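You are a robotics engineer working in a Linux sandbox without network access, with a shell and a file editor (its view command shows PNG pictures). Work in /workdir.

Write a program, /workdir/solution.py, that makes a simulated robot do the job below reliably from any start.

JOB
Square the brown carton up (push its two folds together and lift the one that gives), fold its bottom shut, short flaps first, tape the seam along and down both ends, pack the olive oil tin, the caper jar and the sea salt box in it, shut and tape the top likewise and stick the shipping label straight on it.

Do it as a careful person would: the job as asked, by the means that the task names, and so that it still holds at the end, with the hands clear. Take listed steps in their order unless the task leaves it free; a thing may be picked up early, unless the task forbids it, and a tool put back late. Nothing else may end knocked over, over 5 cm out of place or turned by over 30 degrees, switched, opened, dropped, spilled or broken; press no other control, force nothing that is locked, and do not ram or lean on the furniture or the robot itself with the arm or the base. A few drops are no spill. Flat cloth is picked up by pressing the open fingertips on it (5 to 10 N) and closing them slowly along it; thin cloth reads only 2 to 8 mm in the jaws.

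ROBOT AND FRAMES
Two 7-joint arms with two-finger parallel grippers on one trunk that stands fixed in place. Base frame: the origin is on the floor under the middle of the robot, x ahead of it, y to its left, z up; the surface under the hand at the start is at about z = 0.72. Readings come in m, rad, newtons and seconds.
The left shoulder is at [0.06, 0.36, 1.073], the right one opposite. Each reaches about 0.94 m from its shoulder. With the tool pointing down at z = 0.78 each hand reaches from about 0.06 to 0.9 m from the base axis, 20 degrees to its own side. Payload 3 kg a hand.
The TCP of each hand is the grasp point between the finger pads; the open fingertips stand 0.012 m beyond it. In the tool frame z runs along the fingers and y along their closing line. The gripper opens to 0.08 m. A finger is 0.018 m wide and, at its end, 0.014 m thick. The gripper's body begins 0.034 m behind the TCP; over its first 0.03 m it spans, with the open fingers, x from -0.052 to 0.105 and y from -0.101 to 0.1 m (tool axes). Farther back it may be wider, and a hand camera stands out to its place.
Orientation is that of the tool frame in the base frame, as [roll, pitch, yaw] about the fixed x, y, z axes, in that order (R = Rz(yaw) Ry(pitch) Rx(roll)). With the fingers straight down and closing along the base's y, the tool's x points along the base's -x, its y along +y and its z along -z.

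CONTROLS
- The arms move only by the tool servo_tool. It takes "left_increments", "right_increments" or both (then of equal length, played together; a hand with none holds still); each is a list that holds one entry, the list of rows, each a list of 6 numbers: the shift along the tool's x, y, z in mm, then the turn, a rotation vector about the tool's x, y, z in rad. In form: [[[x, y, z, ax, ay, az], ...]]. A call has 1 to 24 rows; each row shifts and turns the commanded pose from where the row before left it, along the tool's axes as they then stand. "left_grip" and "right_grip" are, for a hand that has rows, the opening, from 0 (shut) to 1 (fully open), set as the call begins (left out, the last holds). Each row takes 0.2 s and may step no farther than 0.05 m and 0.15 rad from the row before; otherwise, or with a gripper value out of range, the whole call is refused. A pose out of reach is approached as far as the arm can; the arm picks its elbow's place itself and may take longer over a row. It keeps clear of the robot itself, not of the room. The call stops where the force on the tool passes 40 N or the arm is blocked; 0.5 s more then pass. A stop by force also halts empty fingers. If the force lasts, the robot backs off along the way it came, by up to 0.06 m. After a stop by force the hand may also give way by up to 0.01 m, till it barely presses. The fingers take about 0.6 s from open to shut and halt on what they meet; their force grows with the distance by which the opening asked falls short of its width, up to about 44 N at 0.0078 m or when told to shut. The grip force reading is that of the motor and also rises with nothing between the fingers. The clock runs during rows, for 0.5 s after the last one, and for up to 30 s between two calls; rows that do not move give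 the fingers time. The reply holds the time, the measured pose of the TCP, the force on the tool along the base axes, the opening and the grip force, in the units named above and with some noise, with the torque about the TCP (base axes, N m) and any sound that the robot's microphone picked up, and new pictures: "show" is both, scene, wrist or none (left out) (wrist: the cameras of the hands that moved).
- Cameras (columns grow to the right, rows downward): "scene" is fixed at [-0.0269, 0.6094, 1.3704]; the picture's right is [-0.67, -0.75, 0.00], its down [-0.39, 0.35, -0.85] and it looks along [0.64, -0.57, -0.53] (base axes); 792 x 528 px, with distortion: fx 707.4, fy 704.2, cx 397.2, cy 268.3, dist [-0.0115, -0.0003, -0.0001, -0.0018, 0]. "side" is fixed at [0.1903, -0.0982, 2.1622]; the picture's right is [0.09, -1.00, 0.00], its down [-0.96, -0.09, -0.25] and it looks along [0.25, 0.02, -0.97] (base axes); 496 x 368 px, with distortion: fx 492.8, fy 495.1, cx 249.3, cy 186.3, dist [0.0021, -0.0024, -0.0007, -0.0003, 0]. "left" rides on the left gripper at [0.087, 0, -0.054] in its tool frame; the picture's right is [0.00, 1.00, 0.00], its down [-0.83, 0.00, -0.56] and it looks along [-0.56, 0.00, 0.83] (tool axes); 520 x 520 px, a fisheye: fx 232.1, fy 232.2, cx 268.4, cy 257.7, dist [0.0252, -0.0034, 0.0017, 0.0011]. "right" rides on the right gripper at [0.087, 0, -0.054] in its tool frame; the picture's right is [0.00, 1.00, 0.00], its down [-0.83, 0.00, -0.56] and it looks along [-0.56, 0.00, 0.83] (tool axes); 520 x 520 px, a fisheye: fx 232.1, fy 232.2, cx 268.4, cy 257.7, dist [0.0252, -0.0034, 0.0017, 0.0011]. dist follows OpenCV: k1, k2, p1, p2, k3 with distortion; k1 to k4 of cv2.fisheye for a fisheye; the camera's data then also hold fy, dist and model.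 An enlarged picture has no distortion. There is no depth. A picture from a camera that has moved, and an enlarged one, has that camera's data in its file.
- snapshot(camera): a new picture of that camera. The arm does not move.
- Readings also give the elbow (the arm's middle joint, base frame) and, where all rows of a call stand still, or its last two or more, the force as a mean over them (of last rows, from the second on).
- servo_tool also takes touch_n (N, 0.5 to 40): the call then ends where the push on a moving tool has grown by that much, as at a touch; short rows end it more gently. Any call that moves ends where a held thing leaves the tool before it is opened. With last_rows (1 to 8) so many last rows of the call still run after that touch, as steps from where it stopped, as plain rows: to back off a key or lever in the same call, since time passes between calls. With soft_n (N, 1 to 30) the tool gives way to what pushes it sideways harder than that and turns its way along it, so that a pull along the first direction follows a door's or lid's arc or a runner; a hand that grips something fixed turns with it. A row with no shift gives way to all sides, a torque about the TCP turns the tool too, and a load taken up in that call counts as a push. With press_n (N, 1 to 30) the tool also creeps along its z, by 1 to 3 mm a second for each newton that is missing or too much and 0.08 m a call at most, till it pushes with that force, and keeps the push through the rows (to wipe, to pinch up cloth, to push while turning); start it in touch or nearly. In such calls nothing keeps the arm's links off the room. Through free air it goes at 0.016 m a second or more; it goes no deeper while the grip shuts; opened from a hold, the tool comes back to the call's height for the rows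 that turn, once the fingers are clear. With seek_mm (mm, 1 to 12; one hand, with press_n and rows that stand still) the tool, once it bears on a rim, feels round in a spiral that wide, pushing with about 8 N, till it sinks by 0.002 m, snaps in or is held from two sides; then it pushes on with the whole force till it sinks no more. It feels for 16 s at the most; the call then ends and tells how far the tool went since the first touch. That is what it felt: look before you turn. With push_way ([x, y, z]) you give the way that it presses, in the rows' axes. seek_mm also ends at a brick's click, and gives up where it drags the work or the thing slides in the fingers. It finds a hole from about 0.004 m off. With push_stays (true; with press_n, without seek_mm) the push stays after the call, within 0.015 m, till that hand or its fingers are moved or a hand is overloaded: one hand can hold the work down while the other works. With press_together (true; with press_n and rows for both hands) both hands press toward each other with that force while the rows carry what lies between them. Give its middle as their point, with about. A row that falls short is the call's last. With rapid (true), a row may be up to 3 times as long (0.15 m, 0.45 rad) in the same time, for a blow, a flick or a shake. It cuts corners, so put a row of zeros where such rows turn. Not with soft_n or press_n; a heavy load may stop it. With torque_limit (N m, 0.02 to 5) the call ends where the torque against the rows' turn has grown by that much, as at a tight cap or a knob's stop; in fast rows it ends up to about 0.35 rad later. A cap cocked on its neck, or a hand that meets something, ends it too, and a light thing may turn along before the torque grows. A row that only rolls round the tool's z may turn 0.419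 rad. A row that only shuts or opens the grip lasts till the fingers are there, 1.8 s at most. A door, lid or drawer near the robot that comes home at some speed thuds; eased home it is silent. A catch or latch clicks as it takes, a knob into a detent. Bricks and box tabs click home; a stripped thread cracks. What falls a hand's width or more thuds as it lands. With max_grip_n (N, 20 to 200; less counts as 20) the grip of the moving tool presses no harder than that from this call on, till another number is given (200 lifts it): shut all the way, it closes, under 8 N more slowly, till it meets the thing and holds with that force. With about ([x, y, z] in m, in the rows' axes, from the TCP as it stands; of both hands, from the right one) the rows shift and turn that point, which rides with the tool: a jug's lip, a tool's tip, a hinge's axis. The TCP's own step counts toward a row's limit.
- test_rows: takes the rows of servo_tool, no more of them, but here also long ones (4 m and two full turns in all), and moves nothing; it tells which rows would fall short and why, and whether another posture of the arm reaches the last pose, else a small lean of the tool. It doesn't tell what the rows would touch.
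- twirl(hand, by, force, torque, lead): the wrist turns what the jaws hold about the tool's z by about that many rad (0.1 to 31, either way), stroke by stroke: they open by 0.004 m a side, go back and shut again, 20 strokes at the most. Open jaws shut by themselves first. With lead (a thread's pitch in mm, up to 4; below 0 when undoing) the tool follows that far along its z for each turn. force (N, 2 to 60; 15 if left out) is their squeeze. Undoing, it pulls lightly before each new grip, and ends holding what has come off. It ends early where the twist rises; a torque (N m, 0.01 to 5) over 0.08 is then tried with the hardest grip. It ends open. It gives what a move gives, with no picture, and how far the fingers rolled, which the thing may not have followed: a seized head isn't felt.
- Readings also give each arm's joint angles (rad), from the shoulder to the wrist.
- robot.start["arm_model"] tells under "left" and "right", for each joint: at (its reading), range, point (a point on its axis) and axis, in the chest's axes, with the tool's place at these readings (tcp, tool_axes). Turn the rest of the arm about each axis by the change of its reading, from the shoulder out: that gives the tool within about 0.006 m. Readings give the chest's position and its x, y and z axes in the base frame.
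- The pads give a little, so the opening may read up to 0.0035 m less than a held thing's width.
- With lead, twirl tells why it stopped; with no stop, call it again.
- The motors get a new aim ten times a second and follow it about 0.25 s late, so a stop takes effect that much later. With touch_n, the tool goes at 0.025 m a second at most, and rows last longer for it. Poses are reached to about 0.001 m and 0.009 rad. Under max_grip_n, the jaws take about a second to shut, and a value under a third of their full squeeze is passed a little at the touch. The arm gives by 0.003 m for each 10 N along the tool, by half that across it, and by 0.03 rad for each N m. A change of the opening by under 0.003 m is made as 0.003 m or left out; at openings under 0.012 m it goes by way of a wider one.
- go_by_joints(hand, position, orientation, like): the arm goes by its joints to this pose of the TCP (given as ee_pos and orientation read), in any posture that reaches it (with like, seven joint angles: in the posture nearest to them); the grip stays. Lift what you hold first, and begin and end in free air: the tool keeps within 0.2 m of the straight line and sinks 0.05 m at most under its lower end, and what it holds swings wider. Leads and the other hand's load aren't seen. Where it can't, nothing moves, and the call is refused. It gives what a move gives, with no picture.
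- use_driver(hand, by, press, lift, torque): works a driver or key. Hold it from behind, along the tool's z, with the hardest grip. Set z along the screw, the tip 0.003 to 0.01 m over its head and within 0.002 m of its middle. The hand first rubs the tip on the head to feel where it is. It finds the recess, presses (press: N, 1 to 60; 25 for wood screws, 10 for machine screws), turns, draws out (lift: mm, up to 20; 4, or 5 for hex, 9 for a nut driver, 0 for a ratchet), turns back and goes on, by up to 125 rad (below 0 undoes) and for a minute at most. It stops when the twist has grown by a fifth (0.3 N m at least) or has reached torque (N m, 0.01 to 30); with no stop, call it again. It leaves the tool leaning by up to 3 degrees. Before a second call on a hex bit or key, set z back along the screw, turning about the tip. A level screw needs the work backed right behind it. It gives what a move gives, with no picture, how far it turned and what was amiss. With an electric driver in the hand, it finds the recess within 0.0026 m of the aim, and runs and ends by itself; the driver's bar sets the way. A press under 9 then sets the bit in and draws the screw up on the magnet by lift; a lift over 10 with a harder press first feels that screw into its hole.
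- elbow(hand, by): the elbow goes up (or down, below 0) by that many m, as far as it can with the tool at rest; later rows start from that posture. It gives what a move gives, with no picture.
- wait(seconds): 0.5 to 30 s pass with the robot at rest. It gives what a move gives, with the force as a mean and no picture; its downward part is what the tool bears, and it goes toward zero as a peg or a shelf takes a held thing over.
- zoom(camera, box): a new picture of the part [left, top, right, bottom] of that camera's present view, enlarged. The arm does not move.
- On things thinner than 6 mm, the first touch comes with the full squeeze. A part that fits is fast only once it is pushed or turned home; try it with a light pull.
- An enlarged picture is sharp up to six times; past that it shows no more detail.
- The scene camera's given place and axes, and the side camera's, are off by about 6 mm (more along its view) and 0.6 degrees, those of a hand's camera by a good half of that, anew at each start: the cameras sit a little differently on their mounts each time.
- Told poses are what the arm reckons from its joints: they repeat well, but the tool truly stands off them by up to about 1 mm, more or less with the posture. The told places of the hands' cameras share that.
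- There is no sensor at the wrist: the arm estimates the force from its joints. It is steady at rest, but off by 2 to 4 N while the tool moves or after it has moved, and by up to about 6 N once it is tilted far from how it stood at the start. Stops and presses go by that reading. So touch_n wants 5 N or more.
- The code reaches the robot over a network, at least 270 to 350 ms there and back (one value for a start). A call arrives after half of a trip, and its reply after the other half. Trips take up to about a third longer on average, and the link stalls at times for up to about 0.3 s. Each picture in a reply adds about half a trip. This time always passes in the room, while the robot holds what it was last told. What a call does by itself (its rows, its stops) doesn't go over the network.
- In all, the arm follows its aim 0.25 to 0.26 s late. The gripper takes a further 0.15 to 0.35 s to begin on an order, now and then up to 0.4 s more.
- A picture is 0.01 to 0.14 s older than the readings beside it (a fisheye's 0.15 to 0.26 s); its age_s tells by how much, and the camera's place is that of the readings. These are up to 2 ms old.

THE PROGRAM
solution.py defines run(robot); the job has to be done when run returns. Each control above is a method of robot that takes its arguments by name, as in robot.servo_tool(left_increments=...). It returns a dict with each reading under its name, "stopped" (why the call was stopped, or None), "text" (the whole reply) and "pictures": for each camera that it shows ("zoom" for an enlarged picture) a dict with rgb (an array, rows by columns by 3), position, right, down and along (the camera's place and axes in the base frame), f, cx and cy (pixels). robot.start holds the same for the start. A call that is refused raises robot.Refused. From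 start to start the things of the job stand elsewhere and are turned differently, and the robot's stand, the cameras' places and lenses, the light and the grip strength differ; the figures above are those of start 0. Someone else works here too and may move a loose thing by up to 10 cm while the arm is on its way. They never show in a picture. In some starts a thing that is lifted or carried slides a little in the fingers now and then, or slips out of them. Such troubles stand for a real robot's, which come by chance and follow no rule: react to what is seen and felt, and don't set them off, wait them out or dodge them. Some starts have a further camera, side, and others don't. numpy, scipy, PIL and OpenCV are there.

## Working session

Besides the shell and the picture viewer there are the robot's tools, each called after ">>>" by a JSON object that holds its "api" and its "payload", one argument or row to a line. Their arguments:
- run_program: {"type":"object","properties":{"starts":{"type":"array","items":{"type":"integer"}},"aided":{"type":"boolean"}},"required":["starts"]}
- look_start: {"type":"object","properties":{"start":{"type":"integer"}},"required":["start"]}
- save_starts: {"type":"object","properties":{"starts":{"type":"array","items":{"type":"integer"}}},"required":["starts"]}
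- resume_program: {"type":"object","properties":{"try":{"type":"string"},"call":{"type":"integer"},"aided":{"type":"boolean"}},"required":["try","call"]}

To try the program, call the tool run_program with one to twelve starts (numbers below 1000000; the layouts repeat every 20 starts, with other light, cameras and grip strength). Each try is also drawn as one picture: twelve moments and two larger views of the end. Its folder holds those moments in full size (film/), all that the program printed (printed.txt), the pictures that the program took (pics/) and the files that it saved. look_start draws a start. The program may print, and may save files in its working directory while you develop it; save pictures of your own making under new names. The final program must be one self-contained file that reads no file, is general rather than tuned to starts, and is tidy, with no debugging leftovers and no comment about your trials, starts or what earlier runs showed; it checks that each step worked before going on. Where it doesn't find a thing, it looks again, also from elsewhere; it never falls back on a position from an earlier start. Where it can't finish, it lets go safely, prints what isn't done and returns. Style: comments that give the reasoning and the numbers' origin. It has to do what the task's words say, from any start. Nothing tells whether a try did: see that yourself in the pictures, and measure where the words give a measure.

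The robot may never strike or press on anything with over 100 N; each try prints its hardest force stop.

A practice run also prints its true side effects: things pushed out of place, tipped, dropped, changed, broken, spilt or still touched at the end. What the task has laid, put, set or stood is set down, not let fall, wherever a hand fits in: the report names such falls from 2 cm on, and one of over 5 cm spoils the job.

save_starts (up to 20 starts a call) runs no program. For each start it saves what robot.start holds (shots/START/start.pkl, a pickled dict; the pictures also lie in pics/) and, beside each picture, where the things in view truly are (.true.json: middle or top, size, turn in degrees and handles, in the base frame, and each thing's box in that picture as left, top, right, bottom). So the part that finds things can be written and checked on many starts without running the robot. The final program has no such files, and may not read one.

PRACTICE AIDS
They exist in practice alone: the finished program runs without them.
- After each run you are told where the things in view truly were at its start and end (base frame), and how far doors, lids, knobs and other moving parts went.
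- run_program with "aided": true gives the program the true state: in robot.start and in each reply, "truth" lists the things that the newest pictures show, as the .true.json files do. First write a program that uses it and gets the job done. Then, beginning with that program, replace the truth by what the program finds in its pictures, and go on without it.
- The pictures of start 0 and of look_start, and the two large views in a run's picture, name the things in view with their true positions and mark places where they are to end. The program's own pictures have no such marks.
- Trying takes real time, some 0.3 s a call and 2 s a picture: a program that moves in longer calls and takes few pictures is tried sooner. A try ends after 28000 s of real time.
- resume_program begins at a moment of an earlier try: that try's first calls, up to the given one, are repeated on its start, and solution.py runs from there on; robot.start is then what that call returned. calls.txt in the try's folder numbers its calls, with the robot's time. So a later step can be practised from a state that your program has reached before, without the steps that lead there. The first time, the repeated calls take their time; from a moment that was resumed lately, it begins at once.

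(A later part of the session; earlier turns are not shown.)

```bash
cd /workdir/dev; cat src/a_base.py src/d_poses.py
```

```text
"""Square a flat carton, tape its bottom, pack it, tape its top and label it.

Everything is found with the two hand cameras, by fitting models made of blocks
to the edges in their pictures. Lengths are in m and angles in degrees. A pose
is a pair (position of the TCP, rotation matrix of the tool) in the base frame.
"""
import collections
import contextlib
import itertools
import math

import cv2
import numpy as np
from scipy.spatial.transform import Rotation

LEFT, RIGHT = 'left', 'right'
HANDS = (LEFT, RIGHT)
SIDE = {LEFT: 1, RIGHT: -1}
X, Y, Z = np.eye(3)

# From the robot's description.
TABLE = 0.72
SHOULDER = {hand: np.array([0.06, 0.36 * SIDE[hand], 1.073]) for hand in HANDS}
TIP = 0.012                                 # fingertips beyond the TCP
OPEN = 0.08
LENS = np.array([0.087, 0.0, -0.054])       # hand camera, in tool axes
GAZE = np.array([-0.562, 0.0, 0.827])

# The carton, measured in rectified pictures: half its inside length and width,
# the height between the hinges of the long flaps, and the board.
HALF_L, HALF_W, HEIGHT = 0.105, 0.07, 0.101
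FLAP, BOARD = 0.0705, 0.0037
SHORT_DROP = 0.004                          # the short flaps hinge that much lower
FLAP_INSET = 0.003                          # a flap is narrower than its wall by this a side
END = HALF_L + BOARD                        # outside of an end wall
RIM_UPRIGHT = TABLE + BOARD / 2 + HEIGHT    # upper hinges when it stands on its shut bottom
RIM_UPENDED = TABLE + FLAP + HEIGHT         # and when it stands on its open flaps

# The goods: length, width and height as they lie, and their colour's name.
TIN, JAR, SALT = 'olive oil tin', 'caper jar', 'sea salt box'
GOODS = {TIN: (0.122, 0.054, 0.04), JAR: (0.052, 0.052, 0.065), SALT: (0.08, 0.054, 0.04)}
LABEL_L, LABEL_W, LABEL_Z = 0.114, 0.076, TABLE + 0.075


class Trouble(Exception):
    """A step did not work out; the message says what was seen or felt."""


# ---------------------------------------------------------------- geometry

def vec(*values):
    return np.array(values, float)


def unit(v):
    v = np.asarray(v, float)
    return v / np.linalg.norm(v, axis=-1, keepdims=True)


def rot(axis, degrees):
    return Rotation.from_rotvec(unit(axis) * math.radians(degrees)).as_matrix()


def frame(z, x):
    """The rotation with this z axis whose x axis lies nearest to x."""
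    z = unit(z)
    x = unit(np.asarray(x, float) - z * np.dot(x, z))
    return np.column_stack([x, np.cross(z, x), z])


def down(yaw):
    """Fingers straight down; at yaw 0 the camera is on the robot's side."""
    return rot(Z, yaw) @ frame(-Z, -X)


def moved(pose, by):
    return pose[0] + by, pose[1]


def raised(pose, by):
    return moved(pose, Z * by)


def backed(pose, by):
    """The pose drawn back along the fingers."""
    return moved(pose, -pose[1][:, 2] * by)


def wrap(angle, middle=0.0, period=360.0):
    return (angle - middle + period / 2) % period - period / 2 + middle


class Place:
    """A level frame: an origin and a turn about the vertical."""

    def __init__(self, x, y, yaw, z=TABLE):
        self.origin, self.yaw, self.axes = vec(x, y, z), float(yaw), rot(Z, yaw)
        self.x, self.y = self.axes[:, 0], self.axes[:, 1]

    def at(self, x, y, z=0.0):
        return self.origin + self.axes @ vec(x, y, z)

    def local(self, points):
        return (np.asarray(points) - self.origin) @ self.axes

    def spread(self, points):
        return self.origin + np.asarray(points) @ self.axes.T

    def level(self, z):
        return Place(*self.origin[:2], self.yaw, z)

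    def shifted(self, x, y, turn=0.0):
        return Place(*self.at(x, y)[:2], self.yaw + turn, self.origin[2])

    @property
    def numbers(self):
        return vec(*self.origin[:2], self.yaw)

    def apart(self, other):
        return float(np.linalg.norm((self.origin - other.origin)[:2]))


# ---------------------------------------------------------------- models
# A model is an array of blocks; a block is a corner and its three edges.

def cuboid(middle, size, axes=np.eye(3)):
    edges = (axes * size).T
    return np.array([[np.asarray(middle) - edges.sum(0) / 2, *edges]])


def disc(middle, radius, thickness, axes=np.eye(3)):
    """Eight bars across one another make a sixteen-sided disc."""
    size = (2 * radius * 0.994, 2 * radius * math.tan(math.pi / 16), thickness)
    return np.vstack([cuboid(middle, size, axes @ rot(Z, 22.5 * k)) for k in range(8)])


def placed(blocks, axes, origin):
    blocks = blocks @ axes.T
    blocks[:, 0] += origin
    return blocks


def carton_blocks(skew, upper, lower):
    """The carton about its middle, x along its length and z along its walls.

    skew shears the +y wall toward +x. upper and lower hold the inward bends of
    the flaps on the walls at +x, +y, -x and -y.
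    """
    shear = vec(math.sin(math.radians(skew)), math.cos(math.radians(skew)), 0) * HALF_W
    corners = [X * HALF_L - shear, X * HALF_L + shear, -X * HALF_L + shear, -X * HALF_L - shear]
    blocks = []
    for k, corner in enumerate(corners):
        span = corners[(k + 1) % 4] - corner
        along = unit(span)
        out = vec(along[1], -along[0], 0)
        half = HEIGHT / 2 - (0 if k % 2 else SHORT_DROP)
        blocks.append([corner - Z * half, span, out * BOARD, Z * 2 * half])
        for up, bend in ((Z, math.radians(upper[k])), (-Z, math.radians(lower[k]))):
            face = out * math.cos(bend) + up * math.sin(bend)
            reach = up * math.cos(bend) - out * math.sin(bend)
            hinge = corner + along * FLAP_INSET + up * half + (out - face) * BOARD / 2
            blocks.append([hinge, span - along * 2 * FLAP_INSET, face * BOARD, reach * FLAP])
    return np.array(blocks)


def lying_carton(p):
    """p: x, y, yaw and the rise of the short walls (2 degrees when flat).

    x, y is the middle of the long wall that lies on the table; yaw points along
    the walls, from the bottom flaps to the top flaps. The fold that gives is on
    the right.
    """
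    rise = math.radians(p[3])
    axes = np.column_stack([-Y, Z, -X])
    middle = vec(0, -HALF_W * math.cos(rise), BOARD + HALF_W * math.sin(rise))
    blocks = placed(carton_blocks(90 - p[3], (0,) * 4, (0,) * 4), axes, middle)
    return placed(blocks, rot(Z, p[2]), vec(p[0], p[1], TABLE))


def standing_carton(rim, lower):
    """The model for p: x, y, yaw, skew and the four upper flaps' bends."""
    def model(p):
        return placed(carton_blocks(p[3], p[4:8], (lower,) * 4), rot(Z, p[2]), vec(p[0], p[1], rim - HEIGHT / 2))
    return model


def carton_on_end(p):
    """p: x, y, yaw of the carton that lies on an end wall, open toward -x, and its flaps' bends."""
    return placed(carton_blocks(0, p[3:7], (90,) * 4), rot(Z, p[2]) @ rot(Y, -90), vec(p[0], p[1], TABLE + END))


# The gun in its own frame: origin in the middle of the handle, x toward the
# nose, z up as it lies on the table. Measured in rectified pictures.
GUN_Z = TABLE + 0.029
GUN_ROLL = vec(0.1215, 0.0255, 0)
GUN_ROLLER, ROLLER_R = vec(0.225, -0.032, 0), 0.012
GUN_RED = np.vstack([cuboid((0, 0, 0), (0.127, 0.02, 0.028)), disc(GUN_ROLL + Z * 0.024, 0.0375, 0.004)])


def gun_model(p):
    return placed(GUN_RED, rot(Z, p[2]), vec(p[0], p[1], GUN_Z))


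def label_model(z):
    """The model for p: x, y and the yaw of the label's length."""
    return lambda p: cuboid((p[0], p[1], z), (LABEL_L, LABEL_W, 0.0004), rot(Z, p[2]))


def good_model(name, size, floor=TABLE):
    """The model for p: x, y, yaw. Of the jar only the lid has a colour of its own."""
    if name == JAR:
        return lambda p: disc((p[0], p[1], floor + size[2] - 0.006), 0.025, 0.012)
    return lambda p: cuboid((p[0], p[1], floor + size[2] / 2), size, rot(Z, p[2]))


# ---------------------------------------------------------------- how the hands meet the carton
# A standing carton is given as a Place: the middle of its rim (the upper hinges
# of the long flaps), x along the seam. s is +1 or -1 for the wall at +y or -y
# (long flaps) or at +x or -x (short flaps). A flap's bend counts inward.

def touching(turn, point, normal, opening=0.0, toward=None):
    """The pose whose fingertips just meet the plane through point; with toward, only the finger on that side."""
    tips = np.array([(x, s * (opening / 2 + y), TIP) for s in (1, -1) for x in (-0.009, 0.009) for y in (0, 0.014)])
    if toward is not None:
        tips = tips[tips[:, 1] * (turn[:, 1] @ toward) > 0]
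    tips = tips @ turn.T
    middle = tips.mean(0)
    return point - middle + normal * (middle @ normal - (tips @ normal).min()), turn


def leaning(place, s, lean):
    """Fingers down, closing along the place's x, leaning out toward s * y, the camera on that side too."""
    return place.axes @ rot(X, -s * lean) @ frame(-Z, s * Y)


def long_flap(box, s, bend):
    """The hinge of a long flap, its outer normal and its direction."""
    turn = box.axes @ rot(X, s * bend)
    return box.at(0, s * HALF_W), turn @ (s * Y), turn @ Z


def short_flap(box, s, bend, aside):
    turn = box.axes @ rot(Y, -s * bend)
    return box.at(s * HALF_L, aside, -SHORT_DROP), turn @ (s * X), turn @ Z


def vantage(point, azimuth, out=0.12, up=0.236, lean=18):
    """A hand whose camera looks at the point from that side, over its own fingers."""
    place = Place(*point[:2], azimuth, point[2])
    return place.at(out, 0, up), place.axes @ rot(Y, lean) @ frame(-Z, X)


def sliding(flat, s, stance, z=0.0):
    """An open hand on the flat carton; 2.5 mm into its surface, which is higher on the right, make 6 N."""
    ahead, aside, *swings = stance
    point = flat.at(ahead * (s < 0), s * 0.115 - HALF_W + aside, TIP + (0.007 if s > 0 else 0.01) + z)
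    return point, rot(Z, swings[s < 0]) @ leaning(flat, s, 0)


# While the carton rises both hands drift to the right by this much, which keeps the left one off the goods.
SQUARE_DRIFT = 0.07


def drift(rise):
    return np.interp(rise, [8, 40], [0, SQUARE_DRIFT])


def at_fold(flat, s, lean, y, z):
    """The inner corners of the fingertips at a fold of the lying carton."""
    turn = leaning(flat, s, lean)
    return flat.at(0, y, z) - turn @ vec(-0.009, 0, TIP), turn


def squaring(flat, rise, slack=0.0):
    """Both hands' poses when the short walls have risen by this much.

    Past 60 degrees the left wall would meet the hand's body, so from 56 on the
    left hand lifts its fold and the carton rocks over its right bottom edge. That
    hand leans only once the drift is over, for the lean brings its tips down to
    the table. The arms give 0.5 mm a newton: 11 mm of squeeze is the 20 N that
    let the right fingers lift their fold at first.
    """
    wall = math.radians(np.interp(rise, [0, 56, 72], [0, 56, 62]))
    rock = math.radians(rise) - wall
    squeeze = np.interp(rise, [8, 14, 25, 60, 90, 125], [0.011, 0.006, 0.003, 0.002, 0.002, 0.001]) - slack
    corner = -HALF_L - drift(rise)
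    left = at_fold(flat, 1, np.interp(rise, [42, 56, 66], [0, 9, 14]),
                   corner + 2 * HALF_L * math.cos(rock) + 0.003 * math.sin(math.radians(rise)) - squeeze,
                   (2 * HALF_L - 0.003) * math.sin(rock) + 0.0037)
    right = at_fold(flat, -1, np.interp(rise, [20, 60], [8, 0]),
                    corner - 2 * HALF_W * math.cos(wall) - 0.004 * math.sin(math.radians(min(rise, 90))) + squeeze,
                    (2 * HALF_W - 0.005) * math.sin(wall) + 0.004)
    return left, right


SWINGS = (-20, -28, -12, -35, -5)           # beyond these the hand's body would meet the flap


def level_pinch(place, point, swing):
    """The left hand level, its jaws one above the other and its camera on the left, at a level flap."""
    return point, place.axes @ rot(Z, swing) @ frame(X, Y)


def upright_pinch(box, s):
    return box.at(0, s * (HALF_W + BOARD / 2), FLAP - 0.018), box.axes @ down(180)


def short_push(box, s, bend, away=0.0):
    """The inner finger of an open hand on the outside of a short flap.

    It stands 10 mm toward the corner that is too wide, so that the flap, as it
    comes down between the long walls, wedges the carton square.
    """
    hinge, normal, way = short_flap(box, s, bend, s * 0.01)
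    reach = np.interp(bend, [90, 120, 150], [0.055, 0.05, 0.044])
    turn = box.axes @ rot(Y, s * 25) @ frame(-Z, -s * Y)
    return touching(turn, hinge + normal * (BOARD + away) + way * reach, normal, OPEN, -s * box.x)


def short_press(box, s, bend, lift=0.0):
    """The shut fingers' end on the top edge of a short flap; near its shut position on its face."""
    hinge, normal, way = short_flap(box, s, bend, 0.02)
    lean = np.interp(bend, [0, 25, 60, 90], [20, 30, 25, 15])
    turn = box.axes @ rot(Y, s * lean) @ frame(-Z, Y)
    if bend + lean < 85:
        position = hinge + normal * BOARD + way * (FLAP - SHORT_DROP) - turn[:, 2] * TIP
    else:
        position = touching(turn, hinge + normal * BOARD + way * np.interp(bend, [60, 80], [0.06, 0.052]), normal)[0]
    return position + Z * (lift - np.interp(bend, [15, 40, 70], [0.003, 0.002, 0.001])), turn


def long_press(box, s, bend, lift=0.0):
    """The fingers' ends on a long flap.

    A push from the side would slide the empty carton, so there they bear on the
    flap's top edge from above and hold it by friction. The two hands lean
    apart, the left one less: its wrist would pass through straight and flip.
    """
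    hinge, normal, way = long_flap(box, s, bend)
    lean = np.interp(bend, [0, 25, 38, 80], [20, 28, 28, 30] if s > 0 else [20, 35, 42, 58])
    turn = leaning(box, s, lean)
    empty = box.origin[2] > RIM_UPRIGHT + 0.01
    if empty and bend + lean < 90:
        depth = np.interp(bend, [15, 40, 70], [0.005, 0.003, 0.001])
        return hinge + normal * BOARD + way * FLAP + turn @ vec(0.003, 0, -TIP) + Z * (lift - depth), turn
    reach = np.interp(bend + lean, [90, 115], [0.066, 0.056]) if empty else 0.056
    position = touching(turn, hinge + normal * BOARD + way * reach, normal)[0]
    return position + normal * (lift if bend < 45 else 0) + Z * (lift - np.interp(bend, [70, 90], [0.001, 0.002])), turn


def hold_short(box, z, x=0.0, tilt=0.0):
    """The open left hand with a finger on each short flap, close to the left long flap."""
    return touching(box.axes @ rot(X, -8) @ rot(Y, tilt) @ frame(-Z, Y), box.at(x, 0.028, z), Z, OPEN)


def hold_long(box, z):
    """The open left hand with a finger on each long flap, leaning away from the right arm's way."""
    return touching(box.axes @ rot(Z, -48) @ rot(Y, -42) @ frame(-Z, X), box.at(-0.04, 0, BOARD + z), Z, OPEN)


def hold_side(box, z):
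    """The open left hand on the left rim, clear of the tape."""
    return touching(leaning(box, 1, 35), box.at(0, 0.055, BOARD + z), Z, OPEN)


def making_way(box):
    """The left hand's way from the one hold to the other, round the gun."""
    return [moved(hold_long(box, 0.08), box.y * 0.15), moved(hold_side(box, 0.08), box.y * 0.1), hold_side(box, 0.015)]


def at_wall(box, s, gap, lean, opening, x=0.0, z=-0.025):
    return touching(leaning(box, s, lean), box.at(x, s * (HALF_W + BOARD + gap), z), s * box.y, opening)


def nudging(box, s, gap):
    return at_wall(box, s, gap, 30 if box.origin[2] > RIM_UPRIGHT + 0.01 else 15, OPEN)


def clamping(box, s, gap):
    """Nearly level, so that the fingers' ends bear on the wall: their sides are too smooth to hold it."""
    return at_wall(box, s, gap, 82, 0.05, x=-0.055, z=-0.02)


def splaying(box, s, bend, away=0.0):
    """The fingers on the inside of a long flap that is bent outward (below 0)."""
    hinge, normal, way = long_flap(box, s, bend)
    point = hinge + way * np.interp(bend, [-150, -90], [0.045, 0.055]) - normal * away
    return touching(leaning(box, s, np.interp(bend, [-90, -20], [3, 20])), point, -normal, 0.06)


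def unsplaying(box, s, bend, away=0.0):
    """The side of the fingers at the edge of a splayed long flap; once it is up, their tips on its outside."""
    hinge, normal, way = long_flap(box, s, bend)
    turn = leaning(box, s, 25)
    if bend < -25:
        return hinge + way * FLAP + normal * BOARD + turn[:, 0] * (0.009 + away), turn
    return touching(turn, hinge + way * 0.058 + normal * (BOARD + away), normal, 0.06)


def quarter_turn(start, end):
    """Middles and turns of a carton that is lifted, tipped away from the robot by 90 degrees and lowered.

    start and end are Places at its middle. Midway that is 0.22 m up: its corners
    hang 0.135 m under it and have to pass over the label feeder.
    """
    way = [(start.origin + Z * 0.02, np.eye(3))]
    for share in np.linspace(0, 1, 16):
        middle = start.origin + (end.origin - start.origin) * share
        middle[2] = TABLE + 0.22
        way.append((middle, rot(Z, start.yaw + (end.yaw - start.yaw) * share) @ rot(Y, 90 * share) @ start.axes.T))
    return way + [(end.origin + Z * 0.012, way[-1][1])]


def carried(pose, about, way):
    return [(middle + turn @ (pose[0] - about), turn @ pose[1]) for middle, turn in way]


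# The gun is taken where its handle ends at the roll, as near its centre of weight
# as the fingers get. That leaves 0.2 N m, which a weak grip does not hold, so the hand
# leans back till the camera's housing lies on the handle's end and stops it from tipping.
GUN_GRASP = vec(0.05, 0, 0.002), rot(Y, -19) @ down(0)


def gun_at(box, x, z, lean):
    """The gun's frame with its roller's axis at x along the seam and z over the shut flaps.

    At lean 0 its nose points straight down; a greater lean tips the handle toward the robot.
    """
    axes = box.axes @ rot(Y, -lean) @ np.column_stack([-Z, X, -Y])
    return box.at(x, 0, BOARD + z) - axes @ GUN_ROLLER, axes


def holding(thing, grasp):
    """The hand's pose that puts a thing, gripped so, at this pose."""
    return thing[0] + thing[1] @ grasp[0], thing[1] @ grasp[1]


def top_grip(place, z, lean, roll=0):
    """The fingertips at the height z over a place, closing across its x, the camera toward +x."""
    turn = place.axes @ rot(X, roll) @ rot(Y, lean) @ frame(-Z, X)
    return place.level(z).origin - turn[:, 2] * TIP, turn


def label_pinch(place, x, y, z, pitch=35):
    """The left hand's fingertips at a point of the place, pointing along its x and pitched down."""
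    turn = place.axes @ rot(Y, pitch) @ frame(X, Y)
    return place.at(x, y, z) - turn[:, 2] * TIP, turn


def label_way(label):
    """The hand's way to the label's near end, and back with the label.

    Pinched 20 mm in at a pitch of 35 degrees, its end bends up by 12 mm.
    """
    def at(x, z):
        return label_pinch(label, x - LABEL_L / 2 + 0.02, 0, z + 0.012)
    return ([at(-0.04, 0.03), at(-0.04, -0.006), at(-0.004, -0.006), at(0, 0)],
            [at(-0.01, 0.004), at(-0.03, 0.015), at(-0.06, 0.04), at(-0.08, 0.13)])


def label_spot(box):
    """As on the leaflet, the label goes lengthwise in the middle of one half of the top; this is its far end."""
    return box.shifted(LABEL_L / 2, HALF_W + BOARD - LABEL_W / 2)


def laying_way(box):
    """The hand's way down with the label and off it. It hangs at 47 degrees, so its far end touches first."""
    def at(x, z, pitch):
        return label_pinch(label_spot(box), x, 0, z, pitch)
    return ([at(-0.067, 0.11, 35), at(-0.067, 0.069, 35), at(-0.078, 0.054, 35), at(-0.086, 0.038, 40),
             at(-0.089, 0.025, 48), at(-0.088, 0.017, 55)],
            [at(-0.118, 0.02, 55), at(-0.135, 0.035, 55), at(-0.135, 0.1, 70)])


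def label_presses(box):
    return [top_grip(label_spot(box).shifted(x, 0), RIM_UPRIGHT - 0.003, 0) for x in (-0.019, -0.057, -0.09)]
```

```bash
cd /workdir/dev; sed -n 1,400p src/f_job.py
```

```text
# ---------------------------------------------------------------- the job

# The ways that the carton stands, in their order: its model, the height of its Place, how far the
# numbers of its shape (rise, or skew and bends) may be from what is expected, and the shapes that it rests in.
Posture = collections.namedtuple('Posture', 'model z spread shapes')
SHUT = (0, 90, 90, 90, 90)
POSTURES = {'lying': Posture(lying_carton, TABLE, (8,), ((2,), (22,), (40,), (59,))),
            'upended': Posture(standing_carton(RIM_UPENDED, 0), RIM_UPENDED, (6, 15, 10, 15, 10),
                               ((31, 0, 0, 0, 0), (0, 82, 0, 82, 0), (0, 88, 45, 88, 45), SHUT)),
            'on end': Posture(carton_on_end, TABLE + END, (4, 4, 4, 4), ((0, 0, 0, 0),)),
            'upright': Posture(standing_carton(RIM_UPRIGHT, 90), RIM_UPRIGHT, (2, 15, 10, 15, 10),
                               ((0, 0, 0, 0, 0), (0, 0, -77, 0, -77), (0, 55, 0, 55, 0), (0, 60, 25, 60, 25), SHUT))}
TRIES = 4


class Job:
    def __init__(self, robot):
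        self.arms, self.clouds, self.eyes = Arms(robot), Clouds(), {}
        self.room = self.posture = self.box = self.shape = self.last_views = None
        self.station = self.packing_place = self.wanted = None
        self.put_back = None                    # while something is held: how to be rid of it safely
        self.doubted = None                     # where the carton stood when it last seemed to have moved

    # ------------------------------------------------------------ troubles

    def do(self, name, step):
        """Do a step; after a trouble, let go, look where things are now and do it again from there."""
        postures = list(POSTURES)[list(POSTURES).index(self.posture):][:2] if self.posture else []
        self.doubted = None
        for attempt in range(TRIES):
            try:
                if attempt and postures:
                    self.find_carton(postures)
                return step()
            except Trouble as trouble:
                print(f'{name}: {trouble}')
                self.let_go()
        raise Trouble(f'{name} failed {TRIES} times')

    def let_go(self):
        arms = self.arms
        put_back, self.put_back = self.put_back, None
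        try:
            if put_back:
                put_back()
        except Trouble:
            self.set_down(*(hand for hand in HANDS if arms.reading[hand + '_finger_force'] > 10))
        for hand in HANDS:
            with contextlib.suppress(Trouble):
                if arms.aim[hand][0][2] < CLEAR - 0.1:
                    arms.move(**{hand: backed(arms.aim[hand], 0.05)}, step=0.01)
        # One arm may be in the other's way till it has risen itself.
        for way_out, hand in itertools.product((arms.rise, arms.escape), HANDS):
            with contextlib.suppress(Trouble):
                way_out(hand)

    def set_down(self, *hands):
        """Lower what these hands hold till it bears on something, and open them."""
        arms = self.arms
        with contextlib.suppress(Trouble):
            if hands:
                drop = TABLE + 0.02 - min(arms.aim[hand][0][2] for hand in hands)
                arms.move(**{hand: raised(arms.aim[hand], drop) for hand in hands}, step=0.005, touch_n=7)
        for hand in hands:
            arms.grip(hand, min(OPEN, arms.opening(hand) + 0.025))

    # ------------------------------------------------------------ looking

    def view(self, hand):
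        picture = self.arms.call('snapshot', camera=hand)['pictures'][hand]
        if hand not in self.eyes:
            self.eyes[hand] = Eye(picture['rgb'])
        return View(picture, self.eyes[hand])

    def views_round(self, point, hands=HANDS):
        """Pictures of a point from the left and from the right; the hand that is over it makes way first."""
        self.arms.rise(*hands)
        for hand in sorted(hands, key=lambda hand: math.dist(self.arms.aim[hand][0][:2], point[:2])):
            self.arms.ease(hand, vantage(point, 35 + 90 * SIDE[hand]))
        return [self.view(hand) for hand in hands]

    def seek(self, what, find, hand, near, wide=False):
        """find(views) from over the place where a thing was, and failing that from higher up and other sides."""
        bearing = math.degrees(math.atan2(*(SHOULDER[hand] - near)[1::-1]))
        for turn, out, up in ((0, 0.06, 0.24), (0, 0.12, 0.4), (60, 0.1, 0.36), (-60, 0.1, 0.36)):
            pose = vantage(vec(*near[:2], TABLE), bearing + turn, out, up, lean=0)
            while not within_reach(hand, pose) and out < 0.4:
                out += 0.02
                pose = vantage(vec(*near[:2], TABLE), bearing + turn, out, up, lean=0)
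            with contextlib.suppress(Trouble):
                self.arms.ease(hand, pose, wide)
            view = self.view(hand)
            place = find([view])
            if place:
                return place, view
        raise Trouble(f'the {what} is nowhere to be seen')

    def expect(self, posture, place, shape):
        self.posture, self.box, self.shape = posture, place.level(POSTURES[posture].z), vec(*shape)

    def carton_blocks(self):
        return POSTURES[self.posture].model(vec(*self.box.numbers, *self.shape))

    def carton_solid(self):
        corners = self.box.local(dots(self.carton_blocks(), 1))
        low, high = corners.min(0), corners.max(0)
        return prism(self.box.shifted(*(low + high)[:2] / 2), *(high - low)[:2] / 2, self.box.origin[2] + high[2])

    def locate(self, posture, guess, views):
        # Shut flaps show no edges of their own, and those of the tape would mislead them.
        spread = np.where(guess[3:] > 89, 0.01, posture.spread)
        return fit(posture.model, guess, (0.02, 0.02, 5, *spread), views, 'card', reaches=(16, 12, 8, 5, 3, 2, 2))

    def see_carton(self, hands=HANDS, views=None):
        """Measure the carton, which has to be about as expected; returns the views."""
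        corners = dots(self.carton_blocks(), 1)
        views = views or self.views_round(vec(*corners.mean(0)[:2], np.clip(corners[:, 2].max(), TABLE + 0.05, RIM_UPENDED)), hands)
        numbers, agree = self.locate(POSTURES[self.posture], vec(*self.box.numbers, *self.shape), views)
        if agree < 0.43:
            raise Trouble('the carton is not as expected')
        self.expect(self.posture, Place(*numbers[:3]), numbers[3:])
        self.last_views = views
        return views

    def find_carton(self, postures):
        """Search for the carton in these postures: round where it was, then round the middle of the table."""
        room = self.room
        for near in (self.box, Place(room.front + 0.2, (room.left + room.right) / 2, self.box.yaw)):
            views = self.views_round(vec(*near.origin[:2], RIM_UPENDED))
            found = [(*self.locate(POSTURES[name], guess, views), name) for name in postures for shape in POSTURES[name].shapes
                     for guess in (vec(*near.numbers, *shape), *likeliest(POSTURES[name].model, shape, near, views))]
            numbers, agree, name = max(found, key=lambda result: result[1])
            if agree > 0.45:
                self.expect(name, Place(*numbers[:3]), numbers[3:])
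                self.see_carton()
                return
        raise Trouble('the carton is nowhere to be seen')

    def check_carton(self, *hands):
        """Look from where these hands are: someone may have moved the carton while they were on their way.

        So near, a picture shows little of it. A doubt is therefore raised only once for a place, which is then measured anew.
        """
        views, expected = [self.view(hand) for hand in hands], vec(*self.box.numbers, *self.shape)
        numbers, agree = fit(POSTURES[self.posture].model, expected, (0.01, 0.01, 3, *np.ones_like(self.shape)),
                             views, 'card', reaches=(12, 6, 3, 2))
        shifted = agree > 0.45 and Place(*numbers[:3]).apart(self.box) > 0.008
        if shifted or agree < 0.33 or bare_share(self.carton_blocks(), views) > 0.3:
            if not self.doubted or self.doubted.apart(self.box) > 0.004:
                self.doubted = self.box
                raise Trouble('the carton seems to have been moved')

    def hover(self, grip, **poses):
        self.arms.go(grip=grip, rest=1, **poses)
        self.check_carton(*poses)

    def survey(self):
        arms = self.arms
        arms.go(left=(vec(0.55, 0.1, 1.2), down(0)), right=(vec(0.55, -0.4, 1.2), down(0)), grip=OPEN, rest=1)
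        wide = [self.view(hand) for hand in HANDS]
        self.room = room = Room(*find_table(wide))
        middle = vec(room.front + 0.2, (room.left + room.right) / 2, TABLE)
        flat = (find_flat_carton(wide[:1], room.on_table) or find_flat_carton(wide[1:], room.on_table)
                or self.seek('carton', lambda views: find_flat_carton(views, room.on_table), RIGHT, middle)[0])
        # Seen with the hands turned in several ways, the carton tells how the cameras sit on them.
        near = self.views_round(flat.at(0, -HALF_W, 0.05))
        for eye in self.eyes.values():
            eye.mount[:] = 0
        numbers, agree = fit(lying_carton, vec(*flat.numbers, 2), (0.02, 0.02, 5, 0.1), wide + near, 'card', calibrate=True)
        if agree < 0.6:
            raise Trouble('the pictures of the carton do not agree')
        self.expect('lying', Place(*numbers[:3]), numbers[3:])

        def found(what, find, hand, aside):
            place = find(wide[hand == RIGHT:][:1]) or find(wide + near)
            if not place:
                arms.park(LEFT if hand == RIGHT else RIGHT)
                place = self.seek(what, find, hand, middle + vec(0.08, aside, 0))[0]
            return place
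        room.gun = found('tape gun', lambda views: find_gun(views, room.on_table), RIGHT, -0.28)
        room.label = found('label', lambda views: find_label(views, room.on_table), LEFT, 0.15)
        for name in GOODS:
            room.goods[name] = found(name, lambda views: find_good(name, views, room.on_table), LEFT, 0.28)
        room.goods[TIN] = spout_ahead(room.goods[TIN], wide + near)
        room.leaflet = find_leaflet(wide[1], room) or find_leaflet(wide[0], room)
        bottom, top = plan_bottom(room, self.clouds), plan_top(room, self.clouds)
        if bottom.choice is None or top.choice is None:
            raise Trouble('there is no room to tape the carton')
        self.station, self.packing_place = bottom.choice, top.choice
        plans = bottom, top, plan_short_flaps(room, self.clouds, self.station), plan_clamping(room, self.clouds, self.station)
        self.wanted = np.vstack([plan.points for plan in plans if plan.choice])

    # ------------------------------------------------------------ the goods

    def cleared(self, planner, *arguments):
        """The planner's choice, with the goods that are in its way set aside."""
        self.room.stuck = set()
        while True:
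            plan = planner(self.room, *arguments)
            if plan.choice is None:
                raise Trouble(f'there is no room ({planner.__name__})')
            stuck = next((name for name in plan.blocking if not self.set_aside(name, plan.points)), None)
            if not stuck:
                return plan.choice
            self.room.stuck.add(stuck)

    def see_good(self, name):
        goods = self.room.goods
        self.arms.park(RIGHT)
        place, view = self.seek(name, lambda views: find_good(name, views, self.room.on_table), LEFT, goods[name].origin)
        goods[name] = Place(*place.origin[:2], wrap(place.yaw, goods[name].yaw, 180))
        if name == TIN:
            goods[name] = spout_ahead(goods[name], [view])
        return view

    def take(self, name, view, grip, packing, goal):
        """Grip the good that was just found in this view, and lift it off the table; goal is where the hand will take it."""
        arms, goods = self.arms, self.room.goods
        pose = good_grip(name, goods[name], *grip, packing)
        arms.ready(raised(pose, 0.2), pose, raised(pose, 0.2), raised(goal, 0.18), goal)
        arms.go(left=raised(pose, 0.2), grip=0.074)
        # Someone may move it while the hand is on its way, so the last look is from 12 mm over it.
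        for height in (0.09, PACKING[name].depth + 0.012):
            arms.move(left=raised(pose, height), step=0.02, rest=2)
            place = refit(good_model(name, GOODS[name]), goods[name], GOOD_TINTS[name], view, self.view(LEFT))
            if not place:
                raise Trouble(f'the {name} has been moved')
            goods[name], pose = place, good_grip(name, place, *grip, packing)
        if arms.move(left=pose, step=CREEP, touch_n=7)['stopped']:
            raise Trouble(f'a finger met something at the {name}')
        self.put_back = lambda: self.put_on_table(name, good_grip(name, place, *grip[:2], 0, packing), CARRY)
        arms.grip(LEFT, 0, max_grip_n=PACKING[name].force)
        arms.move(left=raised(pose, 0.03), step=0.01)
        self.check_held(name)

    def check_held(self, name):
        if abs(self.arms.opening(LEFT) - GOODS[name][1]) > 0.006:
            self.put_back = None
            self.arms.grip(LEFT, 0.074, max_grip_n=200)
            raise Trouble(f'the {name} is not between the fingers')

    def put(self, name, way, height, early):
        """Carry a good over at that height and set it down along way.

        If it has slid in the fingers it touches before the way's end, but by no more than early.
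        """
        arms = self.arms
        arms.move(left=raised(arms.aim[LEFT], height - arms.aim[LEFT][0][2]), step=0.03)
        self.check_held(name)
        arms.go(left=raised(way[0], height - way[0][0][2]), step=0.03, turn=0.1)
        self.check_held(name)
        arms.move(left=way[0], step=0.015, touch_n=12)
        arms.move(left=way[1:], step=CREEP, turn=0.03, touch_n=10)
        self.check_held(name)
        if arms.pose(LEFT)[0][2] > way[-1][0][2] + early:
            arms.move(left=way[0], step=0.01)
            raise Trouble(f'the {name} met something on its way down')
        self.put_back = None
        arms.grip(LEFT, GOODS[name][1] + 0.007, max_grip_n=200)
        arms.move(left=way[0], step=0.01)
        arms.rise(LEFT)

    def put_on_table(self, name, pose, height, early=math.inf):
        self.put(name, [raised(pose, 0.05), raised(pose, 0.001)], height, early)

    def set_aside(self, name, needed):
        """Move a good off the needed points; False if it can't be taken or has nowhere to go."""
        room = self.room
        view = self.see_good(name)
        grip = plan_pick(room, name, self.carton_solid(), False).choice
        spot = grip and plan_parking(room, name, grip, self.carton_solid(), needed, self.wanted, self.packing_place).choice
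        if spot:
            goal = good_grip(name, spot, *grip[:2], 0, False)
            self.take(name, view, grip, False, goal)
            self.put_on_table(name, goal, TABLE + 0.2, 0.016)
            room.goods[name] = spot
        return bool(spot)

    def pack(self, name):
        room = self.room
        # On a second try it may be in the carton already.
        if not lies_in(name, self.box, self.last_views):
            view = self.see_good(name)
            plan = plan_pick(room, name, open_carton(self.box), True)
            if plan.choice is None or plan.blocking:
                if plan.choice is None:
                    self.set_aside(name, dots(self.carton_blocks()))
                self.cleared(plan_pick, name, open_carton(self.box), True)
                view = self.see_good(name)
                plan = plan_pick(room, name, open_carton(self.box), True)
            if plan.choice is None or plan.blocking:
                raise Trouble(f'the hand does not fit at the {name}')
            box = self.box
            way = [top_grip(box.shifted(x, 0), TABLE + z, lean) for x, z, lean in PACKING[name].way]
            self.take(name, view, plan.choice, True, way[-1])
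            self.put(name, way, CARRY, 0.014)
            # A wall may hide it, but it was held down to the floor, so it is in there unless the carton was elsewhere.
            views = self.see_carton()
            if self.box.apart(box) > 0.02 and not lies_in(name, self.box, views):
                raise Trouble(f'the {name} is not in the carton')
        del room.goods[name]

    # ------------------------------------------------------------ squaring and turning

    def slide_flat(self):
        """Slide the flat carton, under both hands, to where they fit at its folds."""
        arms = self.arms
        for _ in range(5):
            goal = self.cleared(plan_squaring, self.clouds, self.box)
            flat = self.box
            if goal.apart(flat) < 0.001 and abs(goal.yaw - flat.yaw) < 1:
                return
            stance = self.cleared(plan_sliding, flat, goal)

            def hands(s, at):
                return sliding(at[0], s, stance, at[1])
            self.hover(OPEN, left=hands(1, (flat, 0.1)), right=hands(-1, (flat, 0.1)))
            arms.both(hands, [(flat, 0.02)], step=0.02, rest=1)
            self.check_carton(*HANDS)
            arms.both(hands, [(flat, 0)], step=CREEP, rest=1)
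            arms.both(hands, [(place, 0) for place in between(flat, goal, 5)[1:]], step=0.01, turn=0.05, rest=1)
            arms.both(hands, [(goal, 0.02)], step=0.01)
            self.box = goal
            self.see_carton()
        raise Trouble('the flat carton does not slide')

    def square(self):
        arms = self.arms
        if self.shape[0] < 6:
            self.slide_flat()
        start = self.shape[0]
        if start >= 45:
            return
        flat = self.box.shifted(0, drift(start))

        def hands(s, at):
            return squaring(flat, *at)[s < 0]
        self.hover(0.05, left=raised(hands(1, (start, 0.021)), 0.1), right=raised(hands(-1, (start, 0.021)), 0.1))
        arms.both(lambda s, z: raised(hands(s, (start, 0.021)), z), [0.02], step=0.02, rest=1)
        self.check_carton(*HANDS)
        arms.both(hands, [(start, 0.021)], step=0.005)
        arms.both(hands, [(start, 0)], step=0.002, rest=2)
        # The creases spring back by half, so the walls go to 121 degrees to rest at about 60.
        rises = [rise for rise in (*range(3, 10), *range(10, 71, 2), *range(73, 122, 3)) if rise > start]
        arms.both(hands, [(rise, 0) for rise in (*rises, *range(118, 69, -3), 67, 64, 62, 60)])
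        arms.move(left=moved(arms.aim[LEFT], flat.y * 0.02 + Z * 0.01),
                  right=moved(arms.aim[RIGHT], -flat.y * 0.03 - Z * 0.005), step=CREEP)
        arms.move(left=moved(arms.aim[LEFT], flat.y * 0.02 + Z * 0.15), right=moved(arms.aim[RIGHT], -flat.y * 0.03 + Z * 0.08))
        self.expect('lying', flat.shifted(0, -SQUARE_DRIFT), [59])
        self.see_carton()
        if self.shape[0] < 45:
            raise Trouble('the carton did not rise')

    def pinch_flap(self):
        self.put_back = lambda: self.set_down(LEFT)
        self.arms.grip(LEFT, 0)
        self.check_flap()

    def check_flap(self):
        if not 0.0015 < self.arms.opening(LEFT) < 0.008:
            self.put_back = None
            self.arms.grip(LEFT, 0.03)
            raise Trouble('the flap is not between the fingers')

    def tip_over(self, middle, point, end):
        """Pinch the level flap at point and swing the carton under the hand, from middle to end."""
        arms = self.arms
        arms.park(RIGHT)
        arms.ease(LEFT, (vec(max(point[0] - 0.03, 0.38), max(point[1] + 0.1, -0.1), CLEAR), down(-90)))
        way = quarter_turn(middle, end)
        for back, swing in itertools.product((0.045, 0.037), SWINGS):
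            pinch = level_pinch(middle, point, swing)
            before = moved(pinch, -middle.x * back)
            approach = [(before[0] + middle.axes @ vec(-0.02, 0.1, 0.15), rot(middle.y, 40) @ pinch[1]), before]
            poses = carried(pinch, middle.origin, way)
            arms.ready(*approach, pinch, *poses)
            if arms.can(LEFT, [*approach, pinch, *poses]):
                break
        else:
            raise Trouble('the arm cannot turn the carton from where it is')
        self.hover(0.04, left=approach)
        arms.move(left=pinch, step=SLOW)
        self.pinch_flap()
        for part in (poses[:2], poses[2:]):
            arms.move(left=part, step=0.018, turn=0.1)
            self.check_flap()
        arms.move(left=raised(arms.aim[LEFT], -0.011), step=0.003, rest=1)
        self.put_back = None
        arms.grip(LEFT, 0.03)
        arms.move(left=raised(arms.aim[LEFT], 0.05), step=0.02)

    def upend(self):
        if self.posture != 'lying':
            return
        self.square()
        goal = self.cleared(plan_short_flaps, self.clouds, self.station)
        flat, rise = self.box, math.radians(self.shape[0])
        lean = vec(0, -math.cos(rise), math.sin(rise)) * HALF_W
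        middle = flat.shifted(0, lean[1]).level(TABLE + BOARD + lean[2])
```

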